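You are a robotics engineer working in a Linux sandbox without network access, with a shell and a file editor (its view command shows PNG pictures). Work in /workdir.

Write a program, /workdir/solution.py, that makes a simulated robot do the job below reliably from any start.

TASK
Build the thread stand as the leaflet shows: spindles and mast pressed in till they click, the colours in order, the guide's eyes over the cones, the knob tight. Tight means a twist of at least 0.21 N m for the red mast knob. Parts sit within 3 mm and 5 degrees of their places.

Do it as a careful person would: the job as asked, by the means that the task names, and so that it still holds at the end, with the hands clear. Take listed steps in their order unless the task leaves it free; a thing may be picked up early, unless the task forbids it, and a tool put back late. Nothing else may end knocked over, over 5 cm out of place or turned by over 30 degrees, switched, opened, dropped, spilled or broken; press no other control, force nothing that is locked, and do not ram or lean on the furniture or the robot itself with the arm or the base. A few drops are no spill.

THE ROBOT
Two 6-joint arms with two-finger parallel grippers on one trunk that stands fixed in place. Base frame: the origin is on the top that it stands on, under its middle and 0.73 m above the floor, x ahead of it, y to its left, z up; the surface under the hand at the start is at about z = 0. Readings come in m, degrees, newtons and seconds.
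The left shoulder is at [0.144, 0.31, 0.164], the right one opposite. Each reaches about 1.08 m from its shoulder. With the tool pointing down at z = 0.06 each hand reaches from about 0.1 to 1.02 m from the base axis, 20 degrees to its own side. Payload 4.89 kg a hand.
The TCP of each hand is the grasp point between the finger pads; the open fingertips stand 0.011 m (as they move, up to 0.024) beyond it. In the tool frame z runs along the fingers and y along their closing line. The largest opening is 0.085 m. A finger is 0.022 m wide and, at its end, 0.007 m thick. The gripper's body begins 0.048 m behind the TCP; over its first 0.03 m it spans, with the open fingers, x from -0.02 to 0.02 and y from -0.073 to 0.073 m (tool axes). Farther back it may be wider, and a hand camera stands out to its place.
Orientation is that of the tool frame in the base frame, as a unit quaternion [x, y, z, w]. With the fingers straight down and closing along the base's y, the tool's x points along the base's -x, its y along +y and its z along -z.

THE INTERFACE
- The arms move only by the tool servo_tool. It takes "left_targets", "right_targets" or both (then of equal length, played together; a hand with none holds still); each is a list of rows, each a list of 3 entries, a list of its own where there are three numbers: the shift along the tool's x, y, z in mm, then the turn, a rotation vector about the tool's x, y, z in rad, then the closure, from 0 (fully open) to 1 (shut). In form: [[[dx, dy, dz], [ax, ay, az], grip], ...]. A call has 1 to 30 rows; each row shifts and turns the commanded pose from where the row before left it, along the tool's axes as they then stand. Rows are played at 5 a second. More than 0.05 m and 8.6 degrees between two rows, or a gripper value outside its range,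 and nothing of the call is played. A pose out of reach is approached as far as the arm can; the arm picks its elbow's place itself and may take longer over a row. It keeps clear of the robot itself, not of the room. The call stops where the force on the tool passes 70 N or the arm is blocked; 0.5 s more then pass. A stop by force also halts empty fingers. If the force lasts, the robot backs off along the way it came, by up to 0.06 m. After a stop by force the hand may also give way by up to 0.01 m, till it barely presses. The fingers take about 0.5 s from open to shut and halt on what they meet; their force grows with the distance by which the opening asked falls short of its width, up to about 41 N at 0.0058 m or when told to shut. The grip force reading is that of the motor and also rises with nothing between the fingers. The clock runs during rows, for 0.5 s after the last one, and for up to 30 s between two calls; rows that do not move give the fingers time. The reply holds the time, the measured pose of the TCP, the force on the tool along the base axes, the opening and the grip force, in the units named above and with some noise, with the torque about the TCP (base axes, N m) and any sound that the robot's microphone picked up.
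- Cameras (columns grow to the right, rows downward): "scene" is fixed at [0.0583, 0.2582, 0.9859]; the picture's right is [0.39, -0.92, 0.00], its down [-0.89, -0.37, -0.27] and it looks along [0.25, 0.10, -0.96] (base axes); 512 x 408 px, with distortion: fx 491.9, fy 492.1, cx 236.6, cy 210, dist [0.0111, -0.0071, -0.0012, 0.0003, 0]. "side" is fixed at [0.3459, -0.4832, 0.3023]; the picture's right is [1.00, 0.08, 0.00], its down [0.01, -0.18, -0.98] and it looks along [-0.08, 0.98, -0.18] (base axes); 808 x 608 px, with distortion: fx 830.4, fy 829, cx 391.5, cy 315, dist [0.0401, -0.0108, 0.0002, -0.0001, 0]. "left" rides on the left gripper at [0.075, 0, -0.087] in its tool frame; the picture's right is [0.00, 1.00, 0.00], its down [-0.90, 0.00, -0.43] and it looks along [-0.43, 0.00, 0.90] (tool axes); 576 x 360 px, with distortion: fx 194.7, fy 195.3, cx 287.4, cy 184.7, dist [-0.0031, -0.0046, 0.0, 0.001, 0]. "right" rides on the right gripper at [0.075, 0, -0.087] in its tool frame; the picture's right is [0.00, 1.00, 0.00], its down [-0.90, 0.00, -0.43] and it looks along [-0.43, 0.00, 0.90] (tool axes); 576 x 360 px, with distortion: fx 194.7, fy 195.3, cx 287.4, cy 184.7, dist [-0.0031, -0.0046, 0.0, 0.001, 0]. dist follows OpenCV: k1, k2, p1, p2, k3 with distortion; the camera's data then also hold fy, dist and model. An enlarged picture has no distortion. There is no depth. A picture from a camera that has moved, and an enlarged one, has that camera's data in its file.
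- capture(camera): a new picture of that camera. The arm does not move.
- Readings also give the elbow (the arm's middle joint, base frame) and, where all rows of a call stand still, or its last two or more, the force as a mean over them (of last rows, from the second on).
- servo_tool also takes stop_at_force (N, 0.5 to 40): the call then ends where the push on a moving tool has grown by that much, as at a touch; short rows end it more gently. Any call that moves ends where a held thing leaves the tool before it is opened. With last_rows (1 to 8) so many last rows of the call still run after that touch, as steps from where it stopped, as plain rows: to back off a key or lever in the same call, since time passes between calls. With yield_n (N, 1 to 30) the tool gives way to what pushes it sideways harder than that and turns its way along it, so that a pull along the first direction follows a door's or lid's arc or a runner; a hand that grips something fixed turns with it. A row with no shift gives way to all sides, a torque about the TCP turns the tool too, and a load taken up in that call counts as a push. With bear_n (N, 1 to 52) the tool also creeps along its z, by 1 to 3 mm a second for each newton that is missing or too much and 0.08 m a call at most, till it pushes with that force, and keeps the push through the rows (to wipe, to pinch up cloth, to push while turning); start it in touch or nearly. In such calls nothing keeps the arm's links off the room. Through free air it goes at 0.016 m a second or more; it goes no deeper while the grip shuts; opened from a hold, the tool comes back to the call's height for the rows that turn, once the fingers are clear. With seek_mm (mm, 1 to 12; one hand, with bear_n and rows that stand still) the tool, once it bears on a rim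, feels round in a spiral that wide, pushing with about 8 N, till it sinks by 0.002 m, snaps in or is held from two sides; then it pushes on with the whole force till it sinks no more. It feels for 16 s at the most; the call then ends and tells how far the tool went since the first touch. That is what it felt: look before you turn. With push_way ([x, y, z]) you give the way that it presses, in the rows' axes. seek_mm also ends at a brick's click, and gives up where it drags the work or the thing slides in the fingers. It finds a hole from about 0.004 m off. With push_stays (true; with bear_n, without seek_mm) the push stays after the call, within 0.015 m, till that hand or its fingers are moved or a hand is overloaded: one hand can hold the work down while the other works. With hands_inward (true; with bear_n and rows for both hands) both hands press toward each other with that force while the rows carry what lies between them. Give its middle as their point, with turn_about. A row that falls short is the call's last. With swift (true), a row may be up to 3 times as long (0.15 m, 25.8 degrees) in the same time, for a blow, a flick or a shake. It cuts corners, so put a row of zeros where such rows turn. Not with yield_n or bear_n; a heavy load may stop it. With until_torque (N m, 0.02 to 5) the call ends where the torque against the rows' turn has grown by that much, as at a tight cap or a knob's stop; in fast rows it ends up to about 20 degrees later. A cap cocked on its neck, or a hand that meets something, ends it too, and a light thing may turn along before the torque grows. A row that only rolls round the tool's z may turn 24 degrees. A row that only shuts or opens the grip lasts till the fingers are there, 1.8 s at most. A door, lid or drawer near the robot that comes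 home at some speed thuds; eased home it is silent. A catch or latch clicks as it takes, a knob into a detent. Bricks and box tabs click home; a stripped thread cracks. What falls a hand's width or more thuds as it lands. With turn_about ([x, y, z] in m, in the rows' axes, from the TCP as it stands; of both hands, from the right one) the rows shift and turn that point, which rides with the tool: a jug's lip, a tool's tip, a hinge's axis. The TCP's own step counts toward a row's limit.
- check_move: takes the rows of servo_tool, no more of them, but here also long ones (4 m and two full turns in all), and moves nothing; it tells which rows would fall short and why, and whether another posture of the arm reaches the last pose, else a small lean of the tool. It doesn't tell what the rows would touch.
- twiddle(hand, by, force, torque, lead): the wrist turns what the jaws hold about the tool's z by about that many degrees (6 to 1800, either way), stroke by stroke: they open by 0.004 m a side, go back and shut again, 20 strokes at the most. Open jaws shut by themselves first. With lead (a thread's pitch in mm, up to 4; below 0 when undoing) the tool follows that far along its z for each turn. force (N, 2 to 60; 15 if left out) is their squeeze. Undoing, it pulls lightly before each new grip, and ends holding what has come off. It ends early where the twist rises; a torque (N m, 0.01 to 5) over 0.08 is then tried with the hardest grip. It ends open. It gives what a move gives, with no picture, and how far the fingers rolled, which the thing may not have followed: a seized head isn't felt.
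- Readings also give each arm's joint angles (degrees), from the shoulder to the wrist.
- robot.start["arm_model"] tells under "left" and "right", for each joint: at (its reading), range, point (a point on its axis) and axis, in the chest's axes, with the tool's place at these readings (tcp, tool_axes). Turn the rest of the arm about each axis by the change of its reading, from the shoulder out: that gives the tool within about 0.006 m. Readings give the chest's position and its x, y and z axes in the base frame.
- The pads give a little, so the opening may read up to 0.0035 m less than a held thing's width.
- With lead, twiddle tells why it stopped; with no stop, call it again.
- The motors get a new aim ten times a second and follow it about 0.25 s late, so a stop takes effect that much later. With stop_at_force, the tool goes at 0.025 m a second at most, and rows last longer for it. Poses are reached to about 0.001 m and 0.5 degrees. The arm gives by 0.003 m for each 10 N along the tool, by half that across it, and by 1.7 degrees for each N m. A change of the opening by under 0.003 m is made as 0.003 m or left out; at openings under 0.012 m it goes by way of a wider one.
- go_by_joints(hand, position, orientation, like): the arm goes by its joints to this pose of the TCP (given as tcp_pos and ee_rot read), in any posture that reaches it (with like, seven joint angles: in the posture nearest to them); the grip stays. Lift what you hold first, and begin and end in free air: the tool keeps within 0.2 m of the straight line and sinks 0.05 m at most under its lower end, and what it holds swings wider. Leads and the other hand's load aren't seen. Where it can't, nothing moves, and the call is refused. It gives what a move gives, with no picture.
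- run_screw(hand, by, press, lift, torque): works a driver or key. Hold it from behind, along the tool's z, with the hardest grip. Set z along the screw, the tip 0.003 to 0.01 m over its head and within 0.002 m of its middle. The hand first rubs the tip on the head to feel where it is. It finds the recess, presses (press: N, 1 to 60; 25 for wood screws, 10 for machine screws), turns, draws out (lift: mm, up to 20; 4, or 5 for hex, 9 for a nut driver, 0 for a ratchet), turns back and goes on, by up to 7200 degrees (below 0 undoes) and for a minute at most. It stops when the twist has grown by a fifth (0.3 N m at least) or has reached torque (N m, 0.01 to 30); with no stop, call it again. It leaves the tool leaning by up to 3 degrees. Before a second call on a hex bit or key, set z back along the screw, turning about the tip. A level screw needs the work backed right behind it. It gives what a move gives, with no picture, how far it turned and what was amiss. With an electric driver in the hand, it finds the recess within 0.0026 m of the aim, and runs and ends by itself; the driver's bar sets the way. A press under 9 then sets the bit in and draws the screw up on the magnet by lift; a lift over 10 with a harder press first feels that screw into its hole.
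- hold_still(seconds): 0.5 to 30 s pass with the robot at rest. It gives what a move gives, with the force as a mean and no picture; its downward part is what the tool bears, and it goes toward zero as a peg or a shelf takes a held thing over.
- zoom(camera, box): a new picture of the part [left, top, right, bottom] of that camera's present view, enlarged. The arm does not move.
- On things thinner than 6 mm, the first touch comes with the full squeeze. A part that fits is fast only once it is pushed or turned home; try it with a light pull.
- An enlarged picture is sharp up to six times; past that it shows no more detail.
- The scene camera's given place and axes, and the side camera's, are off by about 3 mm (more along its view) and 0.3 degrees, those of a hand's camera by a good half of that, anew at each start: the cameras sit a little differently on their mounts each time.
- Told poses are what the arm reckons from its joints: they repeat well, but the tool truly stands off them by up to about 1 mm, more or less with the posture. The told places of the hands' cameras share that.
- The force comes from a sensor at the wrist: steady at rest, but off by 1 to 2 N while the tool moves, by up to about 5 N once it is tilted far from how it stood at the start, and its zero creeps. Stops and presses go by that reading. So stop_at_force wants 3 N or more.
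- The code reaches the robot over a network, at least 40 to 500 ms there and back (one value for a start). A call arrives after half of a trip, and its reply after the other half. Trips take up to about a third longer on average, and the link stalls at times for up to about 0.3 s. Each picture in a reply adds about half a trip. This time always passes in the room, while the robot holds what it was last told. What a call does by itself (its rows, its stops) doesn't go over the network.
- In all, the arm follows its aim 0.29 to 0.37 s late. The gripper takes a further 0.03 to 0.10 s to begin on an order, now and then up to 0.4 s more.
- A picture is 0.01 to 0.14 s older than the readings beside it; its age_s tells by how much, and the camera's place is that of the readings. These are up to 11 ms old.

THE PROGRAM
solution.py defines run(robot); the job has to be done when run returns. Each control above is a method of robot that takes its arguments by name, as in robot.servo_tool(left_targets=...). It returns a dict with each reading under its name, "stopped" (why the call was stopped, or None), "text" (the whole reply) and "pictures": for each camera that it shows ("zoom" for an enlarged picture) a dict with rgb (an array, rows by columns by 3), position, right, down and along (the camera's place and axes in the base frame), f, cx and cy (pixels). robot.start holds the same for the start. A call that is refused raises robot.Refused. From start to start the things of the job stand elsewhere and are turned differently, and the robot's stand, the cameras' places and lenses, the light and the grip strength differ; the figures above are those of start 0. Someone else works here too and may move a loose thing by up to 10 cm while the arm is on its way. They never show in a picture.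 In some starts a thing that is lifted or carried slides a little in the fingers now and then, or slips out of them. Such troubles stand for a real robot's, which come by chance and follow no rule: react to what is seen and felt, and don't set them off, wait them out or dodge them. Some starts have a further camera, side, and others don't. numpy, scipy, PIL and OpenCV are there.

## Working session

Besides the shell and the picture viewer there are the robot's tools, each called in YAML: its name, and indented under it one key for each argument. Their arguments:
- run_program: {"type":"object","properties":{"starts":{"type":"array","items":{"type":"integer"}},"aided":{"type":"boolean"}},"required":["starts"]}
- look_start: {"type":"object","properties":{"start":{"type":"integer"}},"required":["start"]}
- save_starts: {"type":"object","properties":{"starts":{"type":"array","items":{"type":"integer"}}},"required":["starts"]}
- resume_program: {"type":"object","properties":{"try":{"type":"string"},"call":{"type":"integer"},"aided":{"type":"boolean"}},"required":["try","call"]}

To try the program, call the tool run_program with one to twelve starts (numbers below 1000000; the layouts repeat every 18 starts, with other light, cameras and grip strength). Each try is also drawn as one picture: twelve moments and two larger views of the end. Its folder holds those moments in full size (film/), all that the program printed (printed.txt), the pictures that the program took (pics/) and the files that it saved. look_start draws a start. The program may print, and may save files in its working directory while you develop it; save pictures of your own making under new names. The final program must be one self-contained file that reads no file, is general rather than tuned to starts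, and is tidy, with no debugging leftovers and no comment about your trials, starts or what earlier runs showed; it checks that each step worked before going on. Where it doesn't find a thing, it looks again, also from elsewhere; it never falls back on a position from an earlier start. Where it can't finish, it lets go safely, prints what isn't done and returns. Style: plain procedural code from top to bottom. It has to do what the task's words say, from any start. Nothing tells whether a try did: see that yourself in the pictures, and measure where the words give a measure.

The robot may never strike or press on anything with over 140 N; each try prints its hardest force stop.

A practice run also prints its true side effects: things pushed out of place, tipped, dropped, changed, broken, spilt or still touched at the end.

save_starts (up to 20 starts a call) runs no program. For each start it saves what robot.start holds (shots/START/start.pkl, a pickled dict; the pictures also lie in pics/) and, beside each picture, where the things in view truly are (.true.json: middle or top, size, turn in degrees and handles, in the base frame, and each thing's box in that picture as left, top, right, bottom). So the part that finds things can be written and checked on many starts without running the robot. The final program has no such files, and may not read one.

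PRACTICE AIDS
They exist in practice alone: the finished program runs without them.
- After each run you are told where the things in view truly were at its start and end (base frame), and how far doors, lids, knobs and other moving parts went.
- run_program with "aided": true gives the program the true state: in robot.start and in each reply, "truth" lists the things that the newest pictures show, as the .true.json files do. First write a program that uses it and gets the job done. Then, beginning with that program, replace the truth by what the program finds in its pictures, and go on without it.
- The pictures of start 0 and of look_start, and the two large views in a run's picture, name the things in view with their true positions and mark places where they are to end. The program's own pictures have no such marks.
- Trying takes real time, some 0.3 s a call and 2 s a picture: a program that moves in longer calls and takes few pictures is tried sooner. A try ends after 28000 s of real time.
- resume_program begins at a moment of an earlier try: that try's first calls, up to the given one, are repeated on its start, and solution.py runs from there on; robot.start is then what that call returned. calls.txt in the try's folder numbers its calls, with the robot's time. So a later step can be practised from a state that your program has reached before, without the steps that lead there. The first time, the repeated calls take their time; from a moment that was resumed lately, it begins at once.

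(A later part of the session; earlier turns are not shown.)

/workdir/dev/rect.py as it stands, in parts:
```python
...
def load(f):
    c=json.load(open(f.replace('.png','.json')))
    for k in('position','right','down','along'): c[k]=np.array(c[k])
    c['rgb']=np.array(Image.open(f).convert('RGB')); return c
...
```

View /workdir/v/a.png

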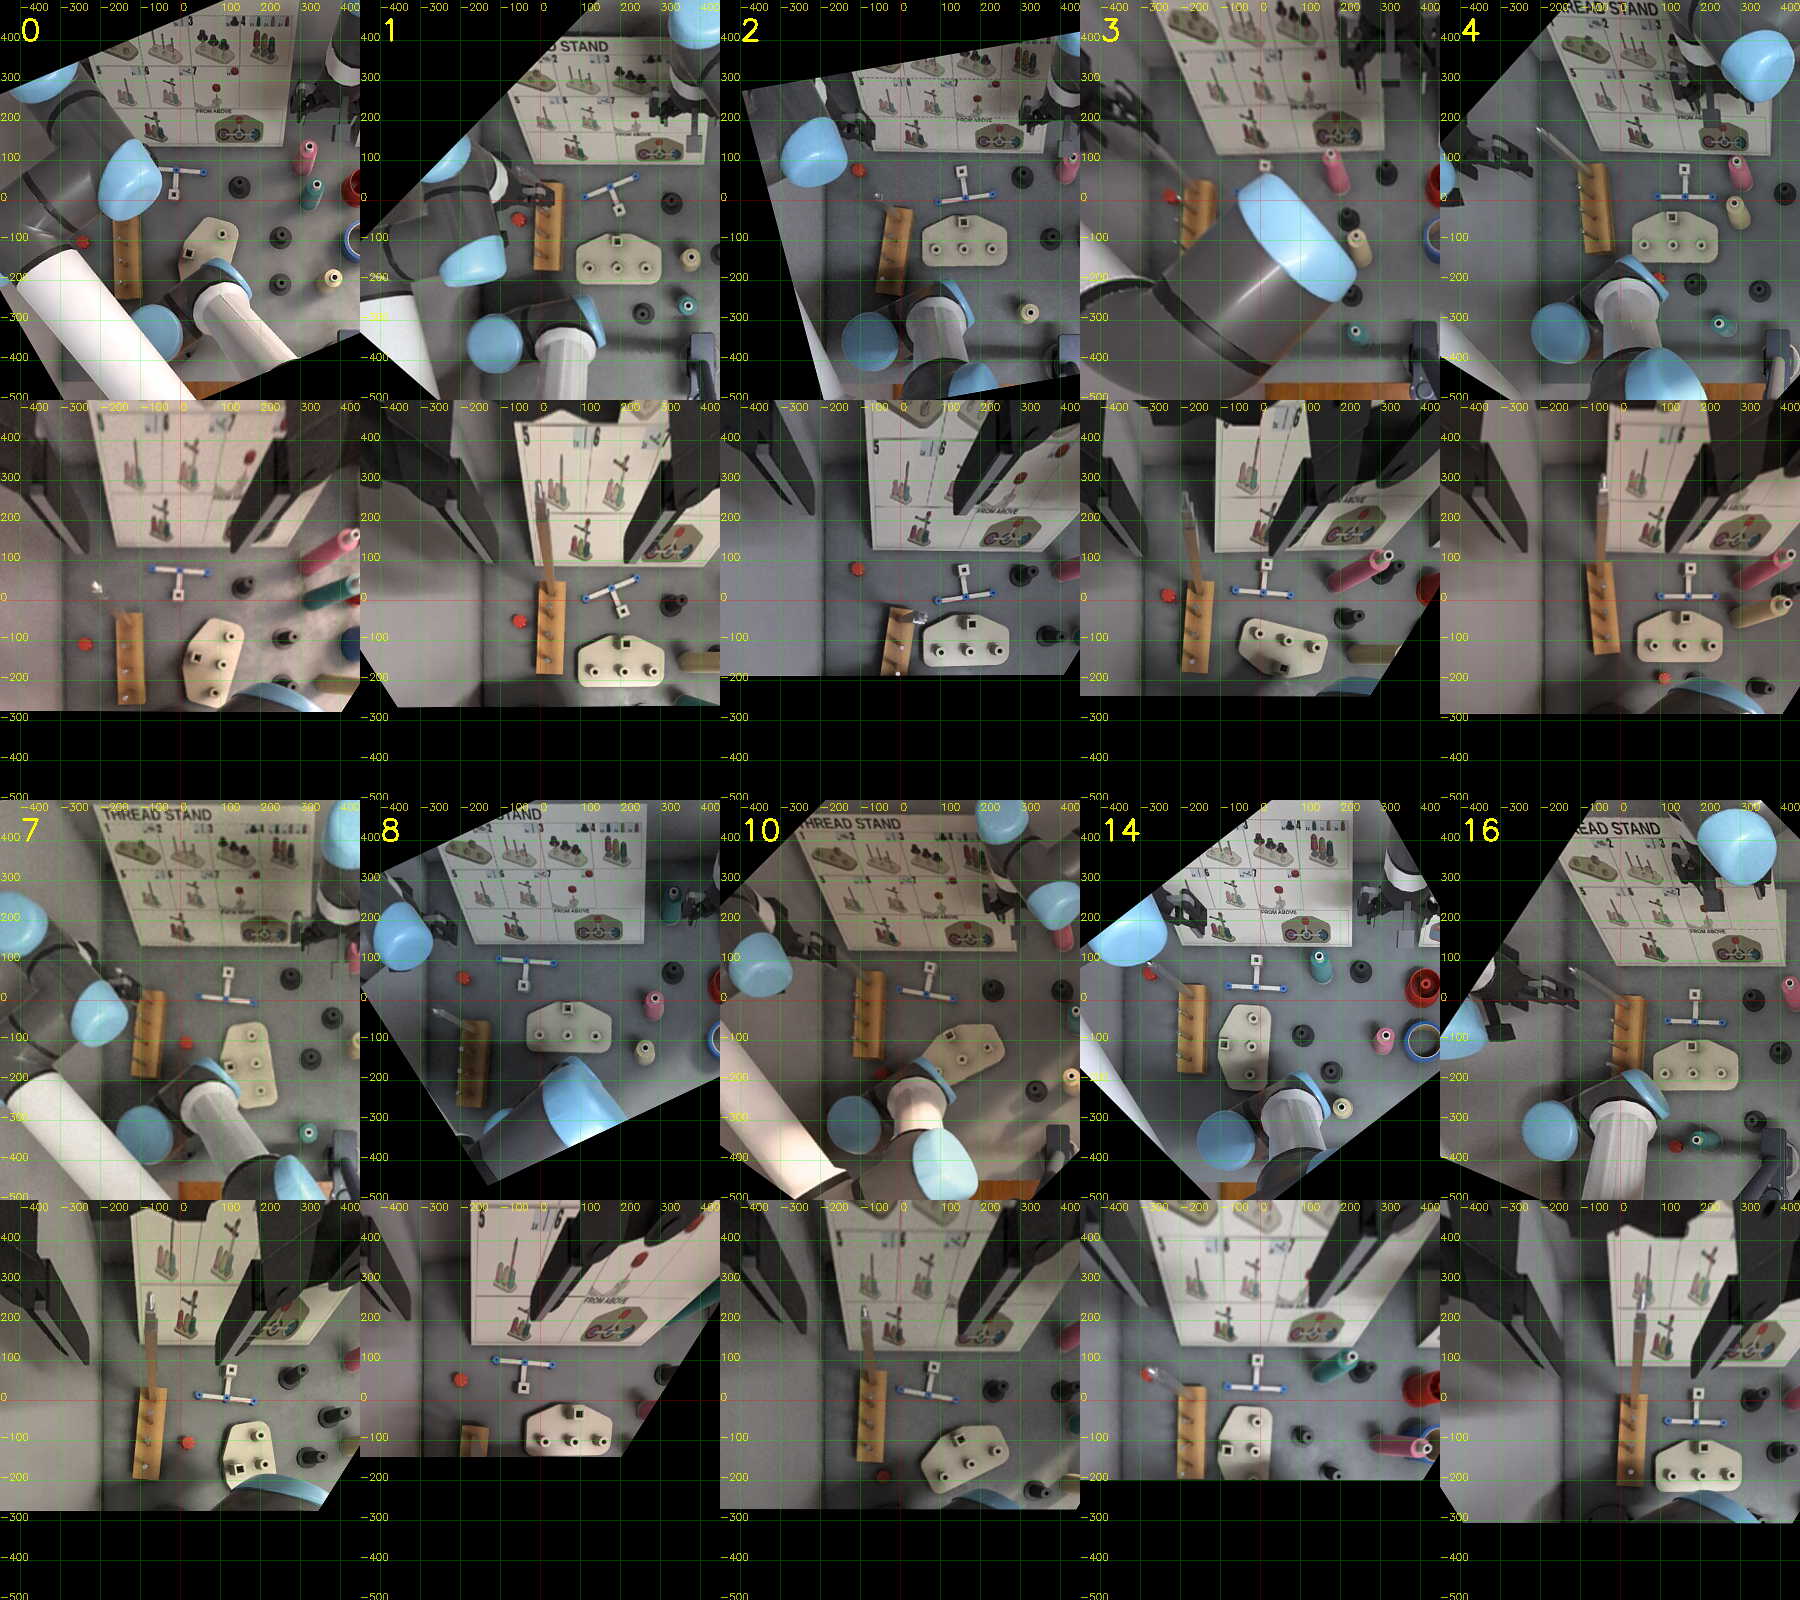

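```bash
cd /workdir; mkdir -p src
cat > src/10_geometry.py <<'E'
"""Builds the thread stand: spindles, cone holders, cones, mast, guide and knob, in the leaflet's order.

Parts are found by fitting their edge models to pictures. Every grasp and path is planned against a model of
both arms and of what was seen on the table. Lengths are in metres, angles in radians, poses are 4x4 matrices.
"""
import cv2
import numpy as np
from scipy.spatial.transform import Rotation

MM = 0.001
DEG = np.pi / 180
X, Y, Z = np.eye(3)
HANDS = ("left", "right")


# ---------------------------------------------------------------- poses

def turn(axis, angle):
    return Rotation.from_rotvec(np.asarray(axis, float) * angle).as_matrix()


def pose(position=(0, 0, 0), rotation=np.eye(3)):
    T = np.eye(4)
    T[:3, :3] = rotation
    T[:3, 3] = position
    return T


def inverse(T):
    return pose(-T[:3, :3].T @ T[:3, 3], T[:3, :3].T)


def apply(T, points):
    return np.asarray(points) @ T[:3, :3].T + T[:3, 3]


def shifted(T, by):
    return pose(T[:3, 3] + by, T[:3, :3])


def rotvec(R):
    return Rotation.from_matrix(R).as_rotvec()


def yaw_of(T):
    return np.arctan2(T[1, 0], T[0, 0])


def lean_of(T):
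    return np.arccos(np.clip(T[2, 2], -1, 1))


def unit(v):
    return v / np.maximum(np.linalg.norm(v, axis=-1, keepdims=True), 1e-12)


def distance(a, b):
    return float(np.linalg.norm(a[:3, 3] - b[:3, 3]))


def between(A, B, share):
    """The pose at this share of the straight way from A to B."""
    return pose(A[:3, 3] + share * (B[:3, 3] - A[:3, 3]),
                A[:3, :3] @ turn(rotvec(A[:3, :3].T @ B[:3, :3]), share))


# ---------------------------------------------------------------- shapes of the parts (given in mm)
# A shape holds edge points with their directions, tapers (whose outlines depend on the view),
# convex solids that hide what is behind them, and blocks (boxes and cylinders) for collision checks.

def shape(points=(), tangents=(), tapers=(), solids=(), blocks=()):
    return dict(points=np.reshape(points, (-1, 3)), tangents=np.reshape(tangents, (-1, 3)),
                tapers=list(tapers), solids=list(solids), blocks=list(blocks))


def join(*shapes):
    return shape(np.vstack([s["points"] for s in shapes]), np.vstack([s["tangents"] for s in shapes]),
                 *[sum((s[key] for s in shapes), []) for key in ("tapers", "solids", "blocks")])


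def moved(s, T):
    R = T[:3, :3]
    return shape(apply(T, s["points"]), s["tangents"] @ R.T,
                 [(apply(T, a), ra, apply(T, b), rb) for a, ra, b, rb in s["tapers"]],
                 [(n @ R.T, d + n @ R.T @ T[:3, 3]) for n, d in s["solids"]],
                 [(T @ frame, half, is_round) for frame, half, is_round in s["blocks"]])


def at(s, x=0, y=0, z=0):
    return moved(s, pose(np.array([x, y, z]) * MM))


def line(a, b, step=2.5):
    a, b = np.array(a, float), np.array(b, float)
    n = max(1, int(np.linalg.norm(b - a) / step))
    return shape((a + np.outer((np.arange(n) + 0.5) / n, b - a)) * MM, np.tile(unit(b - a), (n, 1)))


def outline(corners, z, step=2.5):
    return join(*[line((*a, z), (*b, z), step) for a, b in zip(corners, corners[1:] + corners[:1])])


def ring(radius, z):
    a = np.linspace(0, 2 * np.pi, int(np.clip(radius * 2.2, 16, 48)), endpoint=False)
    return shape(np.stack([radius * np.cos(a), radius * np.sin(a), z + 0 * a], 1) * MM,
                 np.stack([-np.sin(a), np.cos(a), 0 * a], 1))


def rectangle(wide, deep):
    return [(-wide / 2, -deep / 2), (wide / 2, -deep / 2), (wide / 2, deep / 2), (-wide / 2, deep / 2)]


def prism(corners, z0, z1):
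    """The solid over a convex outline that runs counterclockwise."""
    c = np.array(corners, float)
    side = unit(np.roll(c, -1, 0) - c)
    normals = np.stack([side[:, 1], -side[:, 0], 0 * side[:, 0]], 1)
    return shape(solids=[(np.vstack([normals, Z, -Z]), np.r_[(normals[:, :2] * c).sum(1), z1, -z0] * MM)])


def block(wide, deep, z0, z1, is_round=False):
    return shape(blocks=[(pose(Z * (z0 + z1) / 2 * MM), np.array([wide, deep, z1 - z0]) / 2 * MM, is_round)])


def bar(wide, deep, z0, z1, step=2.5):
    c = rectangle(wide, deep)
    return join(outline(c, z0, step), outline(c, z1, step), prism(c, z0, z1), block(wide, deep, z0, z1),
                *[line((*p, z0), (*p, z1), 1.5 * step) for p in c])


def taper(r0, z0, r1, z1):
    a = np.linspace(0, 2 * np.pi, 12, endpoint=False)
    slope = (r0 - r1) / (z1 - z0)
    normals = np.stack([np.cos(a), np.sin(a), slope + 0 * a], 1)
    solid = (np.vstack([normals, Z, -Z]), np.r_[0 * a + 0.96 * r0 + slope * z0, z1, -z0] * MM)
    wide = 2 * max(r0, r1)
    return join(shape(tapers=[(Z * z0 * MM, r0 * MM, Z * z1 * MM, r1 * MM)], solids=[solid]),
                block(wide, wide, z0, z1, True))


def disc(r0, z0, r1, z1):
    return join(taper(r0, z0, r1, z1), ring(r0, z0), ring(r1, z1))


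def rounded(corners, radii):
    """An outline whose corners are replaced by arcs."""
    c = np.array(corners, float)
    out = []
    for before, here, after, radius in zip(np.roll(c, 1, 0), c, np.roll(c, -1, 0), radii):
        u, v = unit(before - here), unit(after - here)
        half = np.arccos(u @ v) / 2
        middle = here + unit(u + v) * radius / np.sin(half)
        first = np.arctan2(*(here + u * radius / np.tan(half) - middle)[::-1])
        for a in first + np.linspace(0, np.pi - 2 * half, 2 + int((np.pi - 2 * half) / 0.35)):
            out.append(tuple(middle + radius * np.array([np.cos(a), np.sin(a)])))
    return out
E
cat > src/20_shapes.py <<'E'


SOCKET_X, SOCKET_Y, MAST_Y = (-68, 0, 68), -24.5, 38.5      # on the base, whose y points to the mast
PLATE = rounded([(-105, -62.5), (105, -62.5), (105, 27), (33, 62.5), (-33, 62.5), (-105, 27)],
                [26, 26, 26, 20, 20, 26])
BOSS = join(taper(13, 14, 12, 34), ring(12, 34), ring(5.1, 32.5))
EYE = join(disc(9, 0, 9, 9), ring(3, 9), ring(3, 0))
SHAPES = {
    "base": join(outline(PLATE, 13, 5), prism(PLATE, 0, 13), block(210, 125, 0, 14),
                 *[at(BOSS, x, SOCKET_Y) for x in SOCKET_X],
                 at(join(bar(24, 24, 14, 42), outline(rectangle(14.4, 14.4), 40.5)), 0, MAST_Y)),
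    "spindle": join(taper(5, 0, 5, 90), ring(4.6, 0.4), ring(4.6, 89.6)),
    "holder": join(disc(28, 0, 28, 4), taper(17, 4, 17, 17), taper(17, 17, 13.5, 36), ring(17, 4),
                   ring(13.5, 36), ring(5.3, 36), ring(5.3, 0)),
    "cone": join(disc(26, 0, 26, 6), taper(26, 6, 20, 94), ring(20, 94), disc(10.5, 94, 9, 108), ring(6, 108)),
    "mast": join(bar(14, 14, 0, 198, 4), bar(10, 10, 198, 216), taper(3, 216, 3, 228), ring(2.6, 228)),
    "guide": join(bar(26, 26, 0, 18), outline(rectangle(10.4, 10.4), 18), at(bar(12, 42, 0, 8), 0, -34),
                  *[at(bar(51, 9, 0, 8), x, -63) for x in (-34, 34)], *[at(EYE, x, -63) for x in SOCKET_X]),
    "knob": disc(15, 0, 15, 20),
    "rack": join(bar(210, 60, 0, 10, 6), bar(210, 44, 10, 34, 6)),
}
E
cat > src/30_vision.py <<'E'


# ---------------------------------------------------------------- fitting shapes to pictures

def make_view(picture, mount=np.eye(4)):
    """A picture without distortion, with its camera's pose; mount corrects that pose in the camera's axes."""
    rgb, f, middle = picture["rgb"], picture["f"], np.array([picture["cx"], picture["cy"]])
    if "dist" in picture:
        lens = np.array([[f, 0, middle[0]], [0, picture.get("fy", f), middle[1]], [0, 0, 1]])
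        ideal = np.array([[f, 0, middle[0]], [0, f, middle[1]], [0, 0, 1]])
        maps = cv2.initUndistortRectifyMap(lens, np.array(picture["dist"]), None, ideal, rgb.shape[1::-1], 5)
        rgb = cv2.remap(rgb, *maps, cv2.INTER_CUBIC, borderMode=cv2.BORDER_REPLICATE)
    axes = np.stack([picture["right"], picture["down"], picture["along"]], 1)
    told = pose(picture["position"], Rotation.from_matrix(axes).as_matrix())
    image = cv2.GaussianBlur(rgb.astype(np.float32), (0, 0), 0.7)
    gx, gy = cv2.Scharr(image, -1, 1, 0) / 32, cv2.Scharr(image, -1, 0, 1) / 32
    grain = float(np.median(np.sqrt((gx ** 2 + gy ** 2).sum(2))))
    return dict(image=image, gx=gx, gy=gy, grain=max(grain, 0.8), f=f, middle=middle, told=told,
                camera=told @ mount, size=np.array(rgb.shape[1::-1]), hiders=[], mask=None)


def project(view, points):
    """Pixels and depths of points."""
    p = (points - view["camera"][:3, 3]) @ view["camera"][:3, :3]
    return view["middle"] + view["f"] * p[..., :2] / np.maximum(p[..., 2:], 1e-3), p[..., 2]


def unproject(view, pixels, height):
    """Where the rays through pixels meet a level plane."""
    pixels = np.asarray(pixels, float)
    rays = np.concatenate([(pixels - view["middle"]) / view["f"], np.ones(pixels.shape[:-1] + (1,))], -1)
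    rays = rays @ view["camera"][:3, :3].T
    eye = view["camera"][:3, 3]
    return eye + rays * ((height - eye[2]) / np.minimum(rays[..., 2:], -1e-3))


def sample(image, pixels):
    flat = pixels.reshape(len(pixels), -1, 2).astype(np.float32)
    values = cv2.remap(image, flat, None, cv2.INTER_LINEAR, borderMode=cv2.BORDER_REPLICATE)
    return values.reshape(pixels.shape[:-1] + image.shape[2:])


def hidden(points, eye, solids):
    """Which points cannot be seen from the eye because of these solids."""
    out = np.zeros(len(points), bool)
    for normals, offsets in solids:
        start = points @ normals.T - (offsets - 0.25 * MM)
        end = eye @ normals.T - (offsets - 0.25 * MM)
        with np.errstate(divide="ignore", invalid="ignore"):
            cross = start / (start - end)
        enter = np.where(start > 0, np.where(end > 0, 2, cross), 0).max(1)
        leave = np.where(end > 0, np.where(start > 0, -1, cross), 1).min(1)
        out |= enter < leave
    return out


def in_sight(view, points, solids=()):
    pixels, depth = project(view, points)
    seen = (depth > 0.02) & (pixels > 3).all(1) & (pixels < view["size"] - 4).all(1)
    if view["mask"] is not None:
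        seen[seen] = view["mask"][pixels[seen, 1].astype(int), pixels[seen, 0].astype(int)] == 0
    seen[seen] = ~hidden(points[seen], view["camera"][:3, 3], list(solids) + view["hiders"])
    return seen


def edges_of(s, eye):
    """Edge points and directions of a shape, with the outlines of its tapers as seen from the eye."""
    points, tangents = [s["points"]], [s["tangents"]]
    for a, ra, b, rb in s["tapers"]:
        length = np.linalg.norm(b - a)
        axis, slope = (b - a) / length, (ra - rb) / length
        along = (eye - a) @ axis
        across = eye - a - along * axis
        cosine = (ra - slope * along) / max(np.linalg.norm(across), 1e-6)
        if abs(cosine) < 0.98:
            n = max(1, int(length / (3 * MM)))
            for sign in (-1, 1):
                out = cosine * unit(across) + sign * np.sqrt(1 - cosine ** 2) * np.cross(axis, unit(across))
                run = b + rb * out - a - ra * out
                points.append(a + ra * out + np.outer((np.arange(n) + 0.5) / n, run))
                tangents.append(np.tile(unit(run), (n, 1)))
    return np.vstack(points), np.vstack(tangents)


def visible_edges(view, s, others=()):
    """Visible edge points of a placed shape, their directions, and their share of what could be in view."""
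    eye = view["camera"][:3, 3]
    points, tangents = edges_of(s, eye)
    facing = ~hidden(points, eye, s["solids"]) & (np.abs((unit(points - eye) * tangents).sum(1)) < 0.97)
    points, tangents = points[facing], tangents[facing]
    seen = in_sight(view, points, others)
    return points[seen], tangents[seen], seen.mean() if len(seen) else 0.0


def edge_pixels(view, points, tangents):
    """Pixels, normals in the picture, and pixels per metre of edge points."""
    pixels, depth = project(view, points)
    way = unit(project(view, points + 1e-4 * tangents)[0] - pixels)
    return pixels, np.stack([way[:, 1], -way[:, 0]], 1), view["f"] / depth


def seek_edges(view, pixels, normals, reach):
    """For each pixel, the offset along its normal to the likeliest edge within reach, and that edge's strength."""
    steps = np.arange(-np.ceil(reach) - 1, np.ceil(reach) + 1.1, 0.5 if reach < 6 else 1.0)
    ways = np.stack([-normals[:, 1], normals[:, 0]], 1)
    slope = 0
    for aside in (-1.5, 0, 1.5):
        spots = (pixels + aside * ways)[:, None] + steps[:, None] * normals[:, None]
        slope = slope + (sample(view["gx"], spots) * normals[:, None, :1]
                         + sample(view["gy"], spots) * normals[:, None, 1:]) / 3
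    power = np.linalg.norm(slope, axis=2) / view["grain"]
    before, here, after = power[:, :-2], power[:, 1:-1], power[:, 2:]
    peaks = np.where((here >= before) & (here > after), here, 0)
    best = (peaks / (peaks + 4) * np.exp(-0.7 * (steps[1:-1] / reach) ** 2)).argmax(1)
    a, b, c = (v[np.arange(len(best)), best] for v in (before, here, after))
    offsets = steps[1:-1][best] + (steps[1] - steps[0]) * np.clip(0.5 * (a - c) / np.minimum(a - 2 * b + c, -1e-6), -1, 1)
    return offsets, peaks[np.arange(len(best)), best]


def edge_terms(view, points, tangents, reach):
    """Weighted equations that pull edge points onto the picture's edges: a gradient per point and a misfit."""
    pixels, normals, scale = edge_pixels(view, points, tangents)
    reach = max(reach * float(np.median(scale)), 2.0)
    offsets, power = seek_edges(view, pixels, normals, reach)
    weights = np.clip((power - 1.2) / 3, 0, 1) * np.maximum(1 - (offsets / (reach + 0.5)) ** 2, 0) ** 2
    inside = np.concatenate([normals, -((pixels - view["middle"]) * normals).sum(1, keepdims=True) / view["f"]], 1)
    gradients = scale[:, None] * inside @ view["camera"][:3, :3].T
    noise = np.hypot(max(1.5, reach / 2), 0.4 * MM * scale)
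    return gradients * (np.sqrt(weights) / noise)[:, None], offsets * np.sqrt(weights) / noise


def twisted(T, twist):
    return pose(T[:3, 3] + twist[:3], turn(twist[3:], 1) @ T[:3, :3])


def fit(s, T, views, spread, reaches=(3, 2, 1.2, 0.8, 0.6), others=(), axes=np.eye(3), pivot=(0, 0, 0)):
    """Moves a shape from pose T till its edges lie on those of the views.

    spread says how far the pivot may shift along, and the shape turn about, each of the axes (mm and degrees).
    """
    s, T = at(s, *-np.array(pivot) / MM), T @ pose(pivot)
    frame = np.kron(np.eye(2), axes)
    prior = frame @ np.diag(1 / (np.array(spread) * np.repeat([MM, DEG], 3)) ** 2) @ frame.T
    first = T
    for reach in reaches:
        placed = moved(s, T)
        edges = [(view, apply(inverse(T), p), t @ T[:3, :3])
                 for view in views for p, t, _ in [visible_edges(view, placed, others)] if len(p)]
        for _ in range(3):
            H = prior.copy()
            g = -prior @ np.r_[T[:3, 3] - first[:3, 3], rotvec(T[:3, :3] @ first[:3, :3].T)]
            for view, points, tangents in edges:
                points = apply(T, points)
                gradients, misfit = edge_terms(view, points, tangents @ T[:3, :3].T, reach * MM)
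                J = np.hstack([gradients, np.cross(points - T[:3, 3], gradients)])
                H, g = H + J.T @ J, g + J.T @ misfit
            T = twisted(T, np.linalg.solve(H, g))
    return T @ pose(-np.array(pivot))


def agreement(s, T, views, others=()):
    """How well the views show a shape at T (0 to 1), and how many full sights of it they amount to."""
    total = weight = sights = 0.0
    for view in views:
        points, tangents, share = visible_edges(view, moved(s, T), others)
        if len(points) >= 8:
            pixels, normals, scale = edge_pixels(view, points, tangents)
            near = max(1.0, 0.5 * MM * float(np.median(scale)))
            offsets, power = seek_edges(view, pixels, normals, near)
            hits = np.clip((power - 1.2) / 1.5, 0, 1) * (np.abs(offsets) < near)
            sharp = share * min(float(np.median(scale)), 2000)
            total, weight, sights = total + sharp * hits.mean(), weight + sharp, sights + share
    return total / max(weight, 1e-9), sights
E
cat > dev/tools.py <<'E'
import json,glob,pickle,sys,time,numpy as np,cv2
from PIL import Image
src=''.join(open(f).read() for f in sorted(glob.glob('/workdir/src/*.py')))
exec(compile(src,'/tmp/all_src.py','exec')); open('/tmp/all_src.py','w').write(src)
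def load(f):
    c=json.load(open(f.replace('.png','.json')))
    for k in('position','right','down','along'): c[k]=np.array(c[k])
    c['rgb']=np.array(Image.open(f).convert('RGB')); return c
def overlay(view,items,k=1.0,others=(),label=None,crop=False):
    im=cv2.resize(np.clip(view['image'],0,255).astype('u1'),None,fx=k,fy=k,interpolation=cv2.INTER_CUBIC)
    allp=[]
    for s,T in items:
        p,t,_=visible_edges(view,moved(s,T),others)
        if not len(p): continue
        u,n,sc=edge_pixels(view,p,t); off,pw=seek_edges(view,u,n,max(1,.5e-3*np.median(sc))); allp.append(u)
        for a,o,w in zip(u,off,pw):
            ok=w>2 and abs(o)<max(1,.5e-3*np.median(sc))
            cv2.circle(im,tuple(np.round(((a+.5)*k-.5)*16).astype(int).tolist()),14,(0,255,0) if ok else (255,0,255),-1,cv2.LINE_AA,4)
    if label: cv2.putText(im,label,(4,14),0,.45,(255,255,0),1,cv2.LINE_AA)
    return im
def sheet(ims,cols,w,out='/workdir/v/a.png'):
    ims=[cv2.resize(i,(w,int(i.shape[0]*w/i.shape[1])),interpolation=cv2.INTER_AREA if i.shape[1]>w else cv2.INTER_CUBIC) for i in ims]
    rows=[ims[i:i+cols] for i in range(0,len(ims),cols)]
    W=np.zeros((sum(max(i.shape[0] for i in r) for r in rows),w*cols,3),'u1');y=0
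    for r in rows:
        for j,i in enumerate(r): W[y:y+i.shape[0],j*w:(j+1)*w]=i
        y+=max(i.shape[0] for i in r)
    Image.fromarray(W).save(out)
def P(x,y,z,yaw=0): return pose((x,y,z),turn(Z,yaw*DEG))
def show(T): return f"({T[0,3]*1e3:.1f},{T[1,3]*1e3:.1f},{T[2,3]*1e3:.1f}) yaw {yaw_of(T)/DEG:.1f} lean {lean_of(T)/DEG:.1f}"
E
cat > /tmp/a.py <<'E'
exec(open('dev/tools.py').read())
d='runs/004_start0/pics/'
G=P(.438,.407,0,86)@pose((0,.0295,0))
ims=[]
for f,n,T in [('001','base',P(.248,.332,0,-16)),('002','holder',P(.305,.145,0)),('003','cone',P(.399,.076,0)),('004','guide',G),('006','mast',P(.334,.525,.01,2)),('005','rack',P(.256,.522,0,2)),('013','base',P(.248,.332,0,-16)),('014','guide',G),('022','mast',P(.334,.525,.01,2))]:
    v=make_view(load(d+f+'_zoom.png'))
    T2=fit(SHAPES[n],T,[v],(5,5,5,.1,.1,1),reaches=(8,5,3,2,1.2,.8,.6))
    print(f,n,show(T2),agreement(SHAPES[n],T2,[v]))
    ims.append(overlay(v,[(SHAPES[n],T2)]))
sheet(ims,3,660)
E
python3 /tmp/a.py
```

```text
001 base (250.0,330.6,6.7) yaw -15.9 lean 0.1 (np.float64(0.6599927526030601), np.float64(0.9))
002 holder (306.9,147.0,2.6) yaw 0.0 lean 0.0 (np.float64(0.9585727680402545), np.float64(1.0))
003 cone (400.6,81.1,2.0) yaw -0.0 lean 0.1 (np.float64(0.7849209577625783), np.float64(1.0))
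004 guide (409.8,407.8,5.1) yaw 85.7 lean 0.1 (np.float64(0.8130880135168095), np.float64(1.0))
006 mast (335.3,524.8,13.2) yaw 1.3 lean 0.0 (np.float64(0.7640502920430886), np.float64(0.445859872611465))
005 rack (256.0,521.5,2.9) yaw 1.5 lean 0.0 (np.float64(0.7259769589997389), np.float64(0.263681592039801))
013 base (243.7,328.1,0.2) yaw -15.5 lean 0.0 (np.float64(0.7921822951533588), np.float64(0.7519685039370079))
014 guide (404.6,406.3,0.4) yaw 85.6 lean 0.1 (np.float64(0.6230176950539337), np.float64(1.0))
022 mast (330.1,521.5,10.7) yaw 1.6 lean 0.0 (np.float64(0.760971067036101), np.float64(1.0))
```

View /workdir/v/a.png

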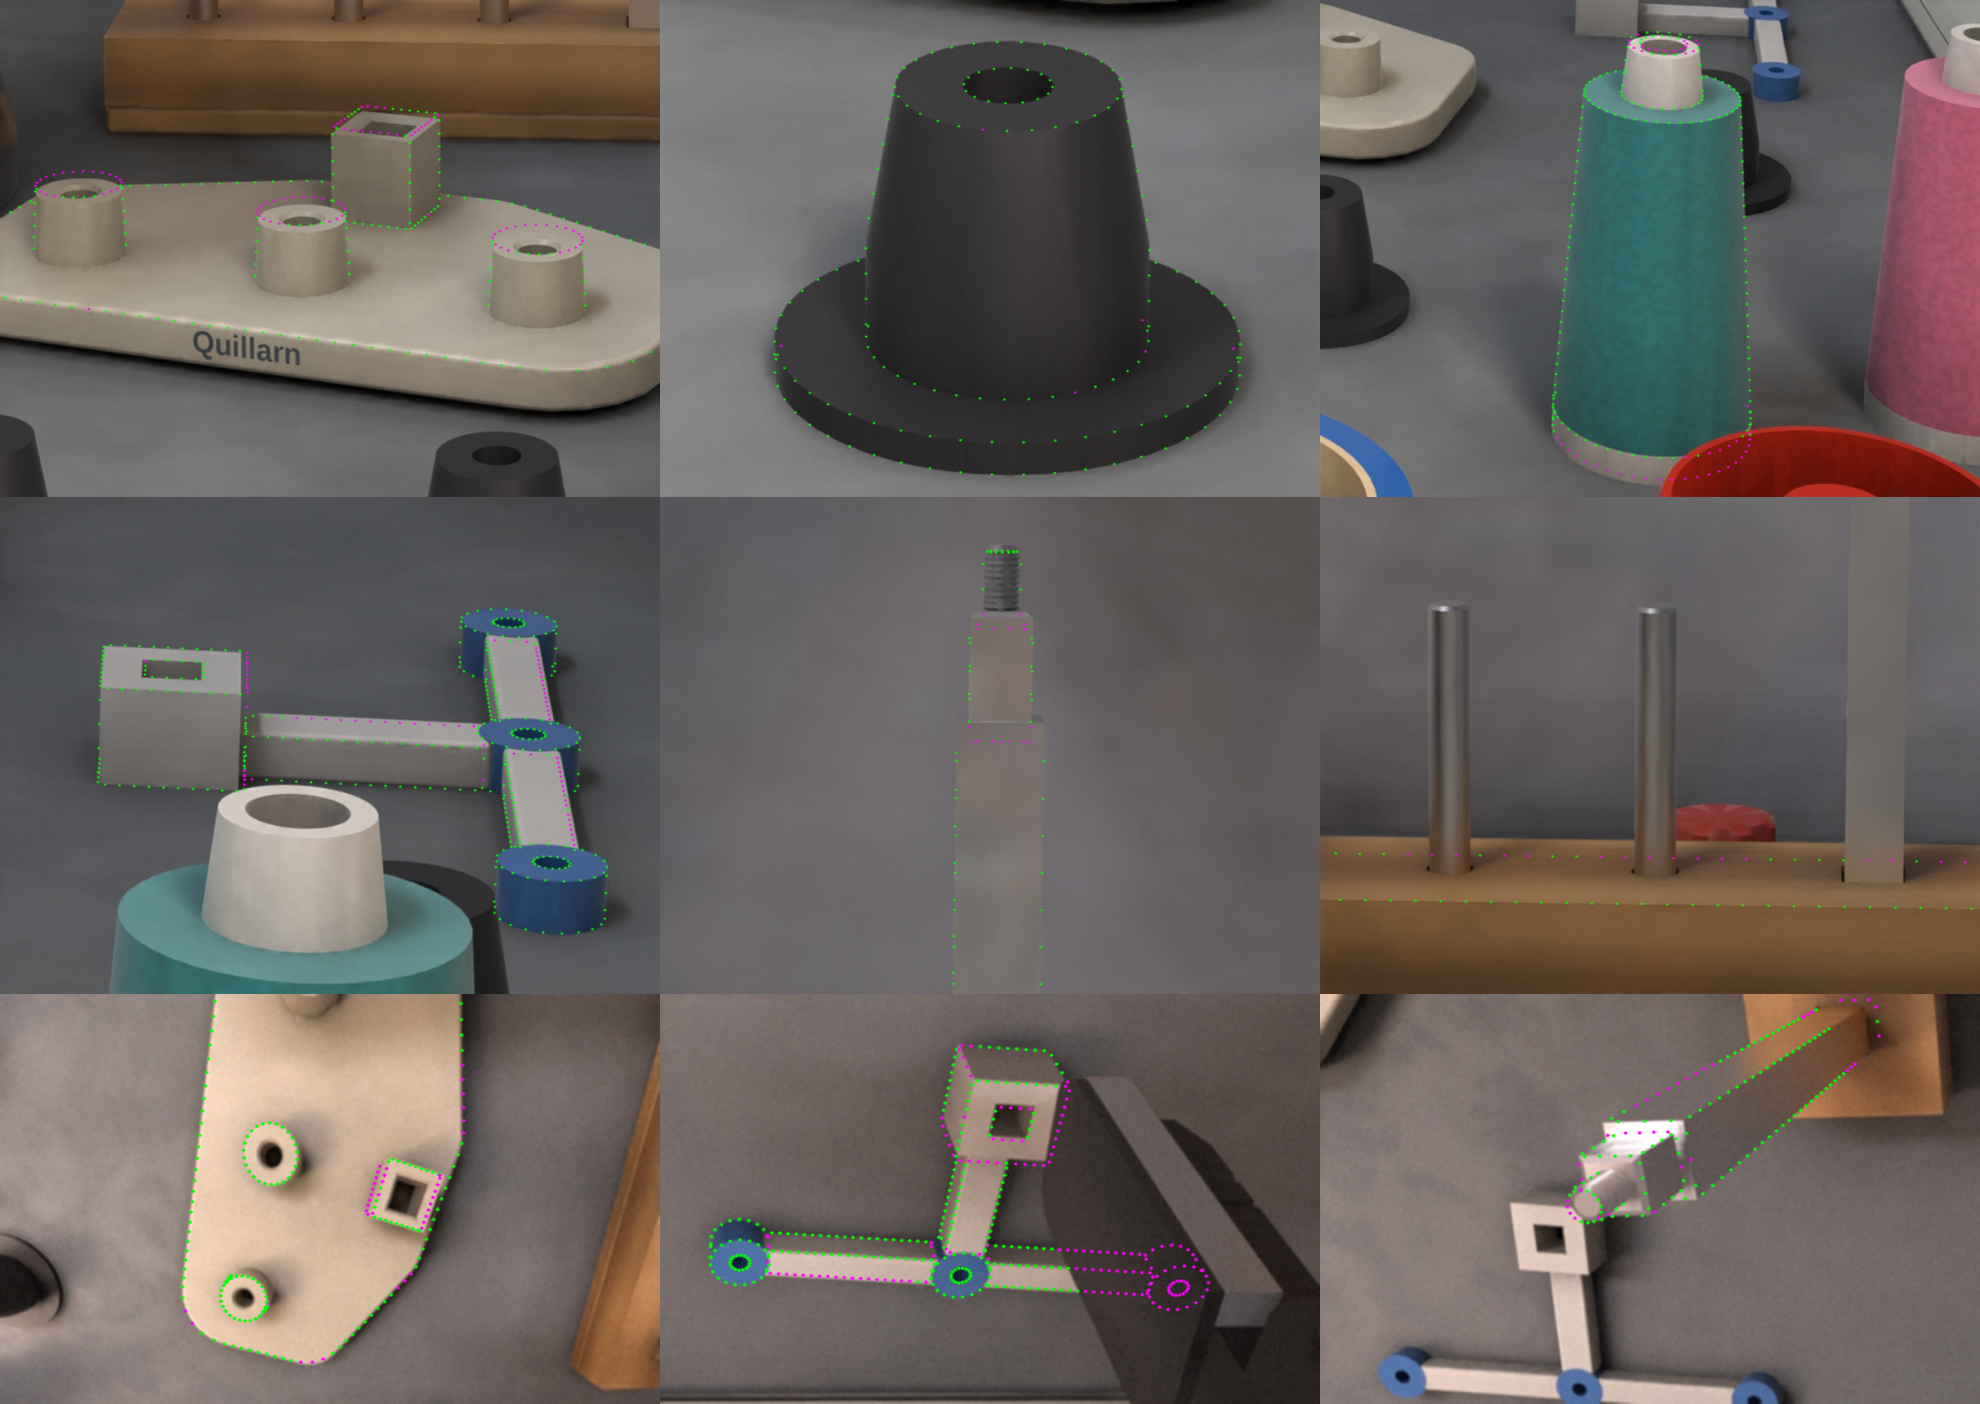

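```bash
cd /workdir; cat > src/40_arms.py <<'E'


# ---------------------------------------------------------------- the arms: kinematics and bodies

STATE = dict(robot=None, reading=None, arm={}, aim={}, opening={}, held={}, mount={})
THINGS = {}       # name -> dict(kind, T): everything known to stand on the table


def read_arm_model(start):
    for hand in HANDS:
        model = start["arm_model"][hand]
        p = np.array(model["point"])[[0, 1, 3, 4, 5, 6]]
        tcp, across = np.array(model["tcp"]), np.array(model["axis"][1])
        out = across * np.sign(across @ (p[1] - p[0]))
        STATE["arm"][hand] = dict(
            foot=p[0] + start["chest position"], side=np.sign(p[0][1]), shoulder=out @ (p[1] - p[0]),
            fore_offset=out @ (p[2] - p[0]), wrist_offset=out @ (p[4] - p[0]),
            upper=np.linalg.norm(np.cross(p[2] - p[1], out)), fore=np.linalg.norm(p[3] - p[2]),
            wrist=abs((p[5] - p[4]) @ np.array(model["axis"][5])),
            tool=(tcp - p[4]) @ np.array(model["tool_axes"])[:, 2],
            limits=np.array(model["range"])[[0, 1, 3, 4, 5, 6]] * DEG)


def joints(hand):
    return np.array(STATE["reading"][hand + "_joint angles"])[[0, 1, 3, 4, 5, 6]] * DEG


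def tool_pose(hand):
    r = STATE["reading"]
    return pose(r[hand + "_tcp_pos"], Rotation.from_quat(r[hand + "_ee_rot"]).as_matrix())


def arm_plane(arm, pan):
    """The level direction in which an arm points, and the one in which its shoulder sticks out."""
    heading = -arm["side"] * pan
    return (np.stack([np.cos(heading), np.sin(heading), 0 * pan], -1),
            arm["side"] * np.stack([np.sin(heading), -np.cos(heading), 0 * pan], -1))


def forward(hand, q):
    """Tool poses and link points for rows of joint angles."""
    arm, q = STATE["arm"][hand], np.atleast_2d(q)
    ahead, out = arm_plane(arm, q[:, 0])

    def way(angle):
        return np.sin(angle)[:, None] * ahead + np.cos(angle)[:, None] * Z

    pitch = q[:, 1] + q[:, 2] - q[:, 3]
    elbow = arm["foot"] + arm["upper"] * way(q[:, 1])
    wrist = elbow + arm["fore"] * way(q[:, 1] + q[:, 2])
    hinge = way(pitch + np.pi / 2)
    centre = wrist + arm["wrist_offset"] * out + arm["wrist"] * hinge
    z = np.cos(q[:, 4:5]) * out - np.sin(q[:, 4:5]) * way(pitch)
    x = -np.cos(q[:, 5:6]) * hinge + arm["side"] * np.sin(q[:, 5:6]) * np.cross(z, hinge)
    T = np.tile(np.eye(4), (len(q), 1, 1))
    T[:, :3, :] = np.stack([x, np.cross(z, x), z, centre + arm["tool"] * z], 2)
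    foot = arm["foot"] + 0 * out
    links = [(foot + 0.06 * out, foot + 0.16 * out, 0.064, 3),
             (foot + arm["shoulder"] * out, elbow + arm["shoulder"] * out, 0.056, 9),
             (elbow + 0.02 * out, elbow + 0.155 * out, 0.064, 4),
             (elbow + arm["fore_offset"] * out, wrist + arm["fore_offset"] * out, 0.047, 10),
             (wrist - 0.012 * out, wrist + arm["wrist_offset"] * out, 0.045, 5),
             (centre - (arm["wrist"] + 0.02) * hinge, centre, 0.044, 4),
             (centre - 0.02 * z, centre + 0.08 * z, 0.044, 4)]
    return T, links


def solve_joints(hand, T):
    """The joint angles, in the posture that the arms start in, for a tool pose; None if it is out of reach."""
    arm, z = STATE["arm"][hand], T[:3, 2]
    centre = T[:3, 3] - arm["tool"] * z - arm["foot"]
    level = np.hypot(centre[0], centre[1])
    if level < arm["wrist_offset"] + 0.02:
        return None
    pan = -arm["side"] * np.arctan2(centre[1], centre[0]) - np.arcsin(arm["wrist_offset"] / level)
    ahead, out = arm_plane(arm, pan)
    pitch = np.arctan2(-z @ ahead, -z[2])
    hinge = np.cos(pitch) * ahead - np.sin(pitch) * Z
    wrist = centre - arm["wrist"] * hinge
    r, h = wrist @ ahead, wrist[2]
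    cosine = (r * r + h * h - arm["upper"] ** 2 - arm["fore"] ** 2) / (2 * arm["upper"] * arm["fore"])
    if abs(cosine) > 1:
        return None
    elbow = np.arccos(cosine)
    lift = np.arctan2(r, h) - np.arctan2(arm["fore"] * np.sin(elbow), arm["upper"] + arm["fore"] * cosine)
    q = np.array([pan, lift, elbow, lift + elbow - pitch, np.arccos(np.clip(z @ out, -1, 1)),
                  np.arctan2(arm["side"] * T[:3, 0] @ np.cross(z, hinge), -T[:3, 0] @ hinge)])
    return q if within_limits(hand, q) else None


def safe_limits(hand):
    """The joints' ranges, kept off their ends and off the stretched arm and the straight wrist."""
    limits = STATE["arm"][hand]["limits"] + [4 * DEG, -4 * DEG]
    limits[2, 0], limits[4] = 20 * DEG, (20 * DEG, 160 * DEG)
    return limits


def within_limits(hand, q):
    limits = safe_limits(hand)
    return bool(((q >= limits[:, 0]) & (q <= limits[:, 1])).all())


def fingertip(opening):
    """How far the fingertips stand beyond the TCP; they swing forward as they close."""
    return np.sqrt(0.05715 ** 2 - (opening / 2 - 0.0052) ** 2) - 0.0328


def gripper_balls(opening):
    """The gripper as balls (x, y, z, radius) in the tool frame."""
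    half, tip = opening / 2 / MM, fingertip(opening) / MM
    low, high = np.array([half + 21, tip - 50]), np.array([min(55 + half / 3, 61), -63 - 0.55 * half])
    balls = [(0, 0, -120, 41), (0, 0, -142, 41), (82, 0, -99, 20), (52, 0, -120, 13),
             (-44, 0, -91, 17), (-44, 0, -111, 17)]
    for s in (-1, 1):
        balls += [(0, s * 13, -67, 20), (0, s * 22, -86, 22)]
        balls += [(0, s * y, z, 15) for share in (0.33, 0.66, 1) for y, z in [low + share * (high - low)]]
        for t in (-1, 1):
            balls += [(t * 9, s * (half + 3.5), tip - 2, 2.5), (t * 7, s * (half + 7), tip - 47, 12),
                      (t * 4, s * low[0], low[1], 11)]
            balls += [(t * 5, s * (half + 6.5), tip - back, 6.5) for back in (8, 19, 30)]
    return np.array(balls, float) * MM


def surface_balls(s):
    """Small balls all over a shape's blocks."""
    balls = []
    for frame, half, is_round in s["blocks"]:
        x, y, z = (np.linspace(-h, h, 2 + int(h / 0.009)) for h in half)
        a = np.linspace(0, 2 * np.pi, 4 + int(half[0] / 0.003), endpoint=False)
        rim = (np.stack([np.cos(a), np.sin(a)], 1) * half[0] if is_round else
               [(u, v) for u in x for v in y if abs(u) == half[0] or abs(v) == half[1]])
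        balls += list(apply(frame, [(u, v, w) for u, v in rim for w in z]))
    return np.c_[balls, np.full(len(balls), MM)]


def body_balls(hand, q, opening, load=None):
    """Centres (rows, balls, 3) and radii of an arm's balls, and the link that each belongs to.

    Links 0 to 6 run from the shoulder to the wrist; 7 is the gripper and 8 its load (kind, pose in the tool).
    """
    T, links = forward(hand, q)
    groups = [gripper_balls(opening)]
    if load is not None:
        balls = surface_balls(SHAPES[load[0]])
        groups.append(np.c_[apply(load[1], balls[:, :3]), balls[:, 3]])
    centres = [a[:, None] + np.linspace(0, 1, n)[:, None] * (b - a)[:, None] for a, b, _, n in links]
    centres += [g[:, :3] @ T[:, :3, :3].transpose(0, 2, 1) + T[:, None, :3, 3] for g in groups]
    radii = [np.full(n, r) for _, _, r, n in links] + [g[:, 3] for g in groups]
    return (np.concatenate(centres, 1), np.concatenate(radii),
            np.concatenate([np.full(len(r), i) for i, r in enumerate(radii)]))


def robot_blocks():
    """What of the robot never moves: the arms' feet, and the trunk with its pole."""
    feet = [at(join(block(152, 152, 0, 100, True), block(124, 124, 100, 240, True)), *arm["foot"][:2] / MM)
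            for arm in STATE["arm"].values()]
    return join(*feet, block(116, 116, 0, 130, True), at(block(170, 64, 130, 185), 10),
                at(block(56, 56, 130, 1200, True), -30))["blocks"]


def block_gaps(centres, blocks):
    """The distance of each point to the nearest of these boxes and cylinders."""
    gaps = np.full(centres.shape[:-1], 1.0)
    for frame, half, is_round in blocks:
        d = np.abs((centres - frame[:3, 3]) @ frame[:3, :3])
        if is_round:
            a, b, c = np.hypot(d[..., 0], d[..., 1]) - half[0], -1.0, d[..., 2] - half[2]
        else:
            a, b, c = d[..., 0] - half[0], d[..., 1] - half[1], d[..., 2] - half[2]
        outside = np.sqrt(np.maximum(a, 0) ** 2 + np.maximum(b, 0) ** 2 + np.maximum(c, 0) ** 2)
        gaps = np.minimum(gaps, outside + np.minimum(np.maximum(np.maximum(a, b), c), 0))
    return gaps


def ball_gaps(centres, radii, others, other_radii):
    """For each row, the least gap between two sets of balls."""
    squares = ((centres ** 2).sum(-1)[:, :, None] + (others ** 2).sum(-1)[:, None]
               - 2 * centres @ others.transpose(0, 2, 1))
    return (np.sqrt(np.maximum(squares, 0)) - radii[:, None] - other_radii).min((1, 2))
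E
cat > /tmp/a.py <<'E'
exec(open('dev/tools.py').read())
ims=[]
for i in range(18):
    d=pickle.load(open(f'shots/{i}/start.pkl','rb')); STATE['reading']=d; read_arm_model(d)
    if i==0: print(STATE['arm'])
    for h in HANDS:
        T,_=forward(h,joints(h)); q=solve_joints(h,tool_pose(h))
        if i<3: print(np.round((T[0]-tool_pose(h))[:3,3]*1e3,1),np.round(rotvec(T[0,:3,:3]@tool_pose(h)[:3,:3].T)/DEG,2),np.round((q-joints(h))/DEG,2))
    if i in(1,6,7,16):
      for cam in (['side'] if i!=7 else ['side','scene'])+(['scene'] if i==16 else []):
        v=make_view(d['pictures'][cam]); k=808/v['size'][0]; im=cv2.resize(v['image'].astype('u1'),None,fx=k,fy=k)
        for h in HANDS:
            c,r,l=body_balls(h,joints(h),.085); u,z=project(v,c[0])
            for a,b,e in zip(u,z,r):
                if b>.05: cv2.circle(im,tuple((a*k).astype(int).tolist()),int(k*e*v['f']/b),(0,255,0),1,cv2.LINE_AA)
        b=surface_balls(shape(blocks=robot_blocks()));u,z=project(v,b[:,:3])
        for a in u[z>.05][::3]: cv2.circle(im,tuple((a*k).astype(int).tolist()),1,(255,255,0),-1)
        ims.append(im)
sheet(ims,3,660)
rng=np.random.default_rng(0)
for h in HANDS:
    L=safe_limits(h);q=np.array([-20,10,100,100,70,100])*DEG; print(np.round(solve_joints(h,forward(h,q)[0][0])/DEG,2))
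E
python3 /tmp/a.py
```

```text
{'left': {'foot': array([0.0599, 0.4201, 0.164 ]), 'side': np.float64(1.0), 'shoulder': np.float64(0.1380075), 'fore_offset': np.float64(0.0070117000000000105), 'wrist_offset': np.float64(0.13398980000000002), 'upper': np.float64(0.4250113242004382), 'fore': np.float64(0.3919550229299275), 'wrist': np.float64(0.10004466000000001), 'tool': np.float64(0.24169156999999997), 'limits': array([[-2.96705973,  2.96705973],
       [-1.65806279,  1.95476876],
       [ 0.03490659,  2.86233997],
       [-1.15191731,  4.76474886],
       [-2.96705973,  2.96705973],
       [-3.05432619,  3.05432619]])}, 'right': {'foot': array([ 0.0599, -0.4199,  0.164 ]), 'side': np.float64(-1.0), 'shoulder': np.float64(0.13797259999999997), 'fore_offset': np.float64(0.007003079999999984), 'wrist_offset': np.float64(0.13397024), 'upper': np.float64(0.42501921177239377), 'fore': np.float64(0.3920253690770535), 'wrist': np.float64(0.09992816000000003), 'tool': np.float64(0.24198316), 'limits': array([[-2.96705973,  2.96705973],
       [-1.65806279,  1.95476876],
       [ 0.03490659,  2.86233997],
       [-1.15191731,  4.76474886],
       [-2.96705973,  2.96705973],
       [-3.05432619,  3.05432619]])}}
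[-0.1  0.   0.7] [-0.02 -0.03  0.01] [0.05 0.01 0.1  0.11 0.03 0.03]
[-0.2 -0.4 -0. ] [-0.  0.  0.] [ 0.01  0.06 -0.09 -0.03  0.    0.01]
[0.5 0.  0.8] [-0.07  0.03  0.09] [ 0.04 -0.11  0.17  0.11  0.06 -0.05]
[ 0.1  0.1 -0.1] [-0.02 -0.02  0.11] [-0.02 -0.02  0.01 -0.02 -0.03  0.1 ]
[-0.4  0.2 -0.3] [ 0.03 -0.05 -0.03] [ 0.06  0.09 -0.11 -0.08 -0.    0.09]
[-0.3 -0.1  0.1] [0. 0. 0.] [-0.01  0.05 -0.05 -0.    0.   -0.01]
[-20.  10. 100. 100.  70. 100.]
[-20.  10. 100. 100.  70. 100.]
```

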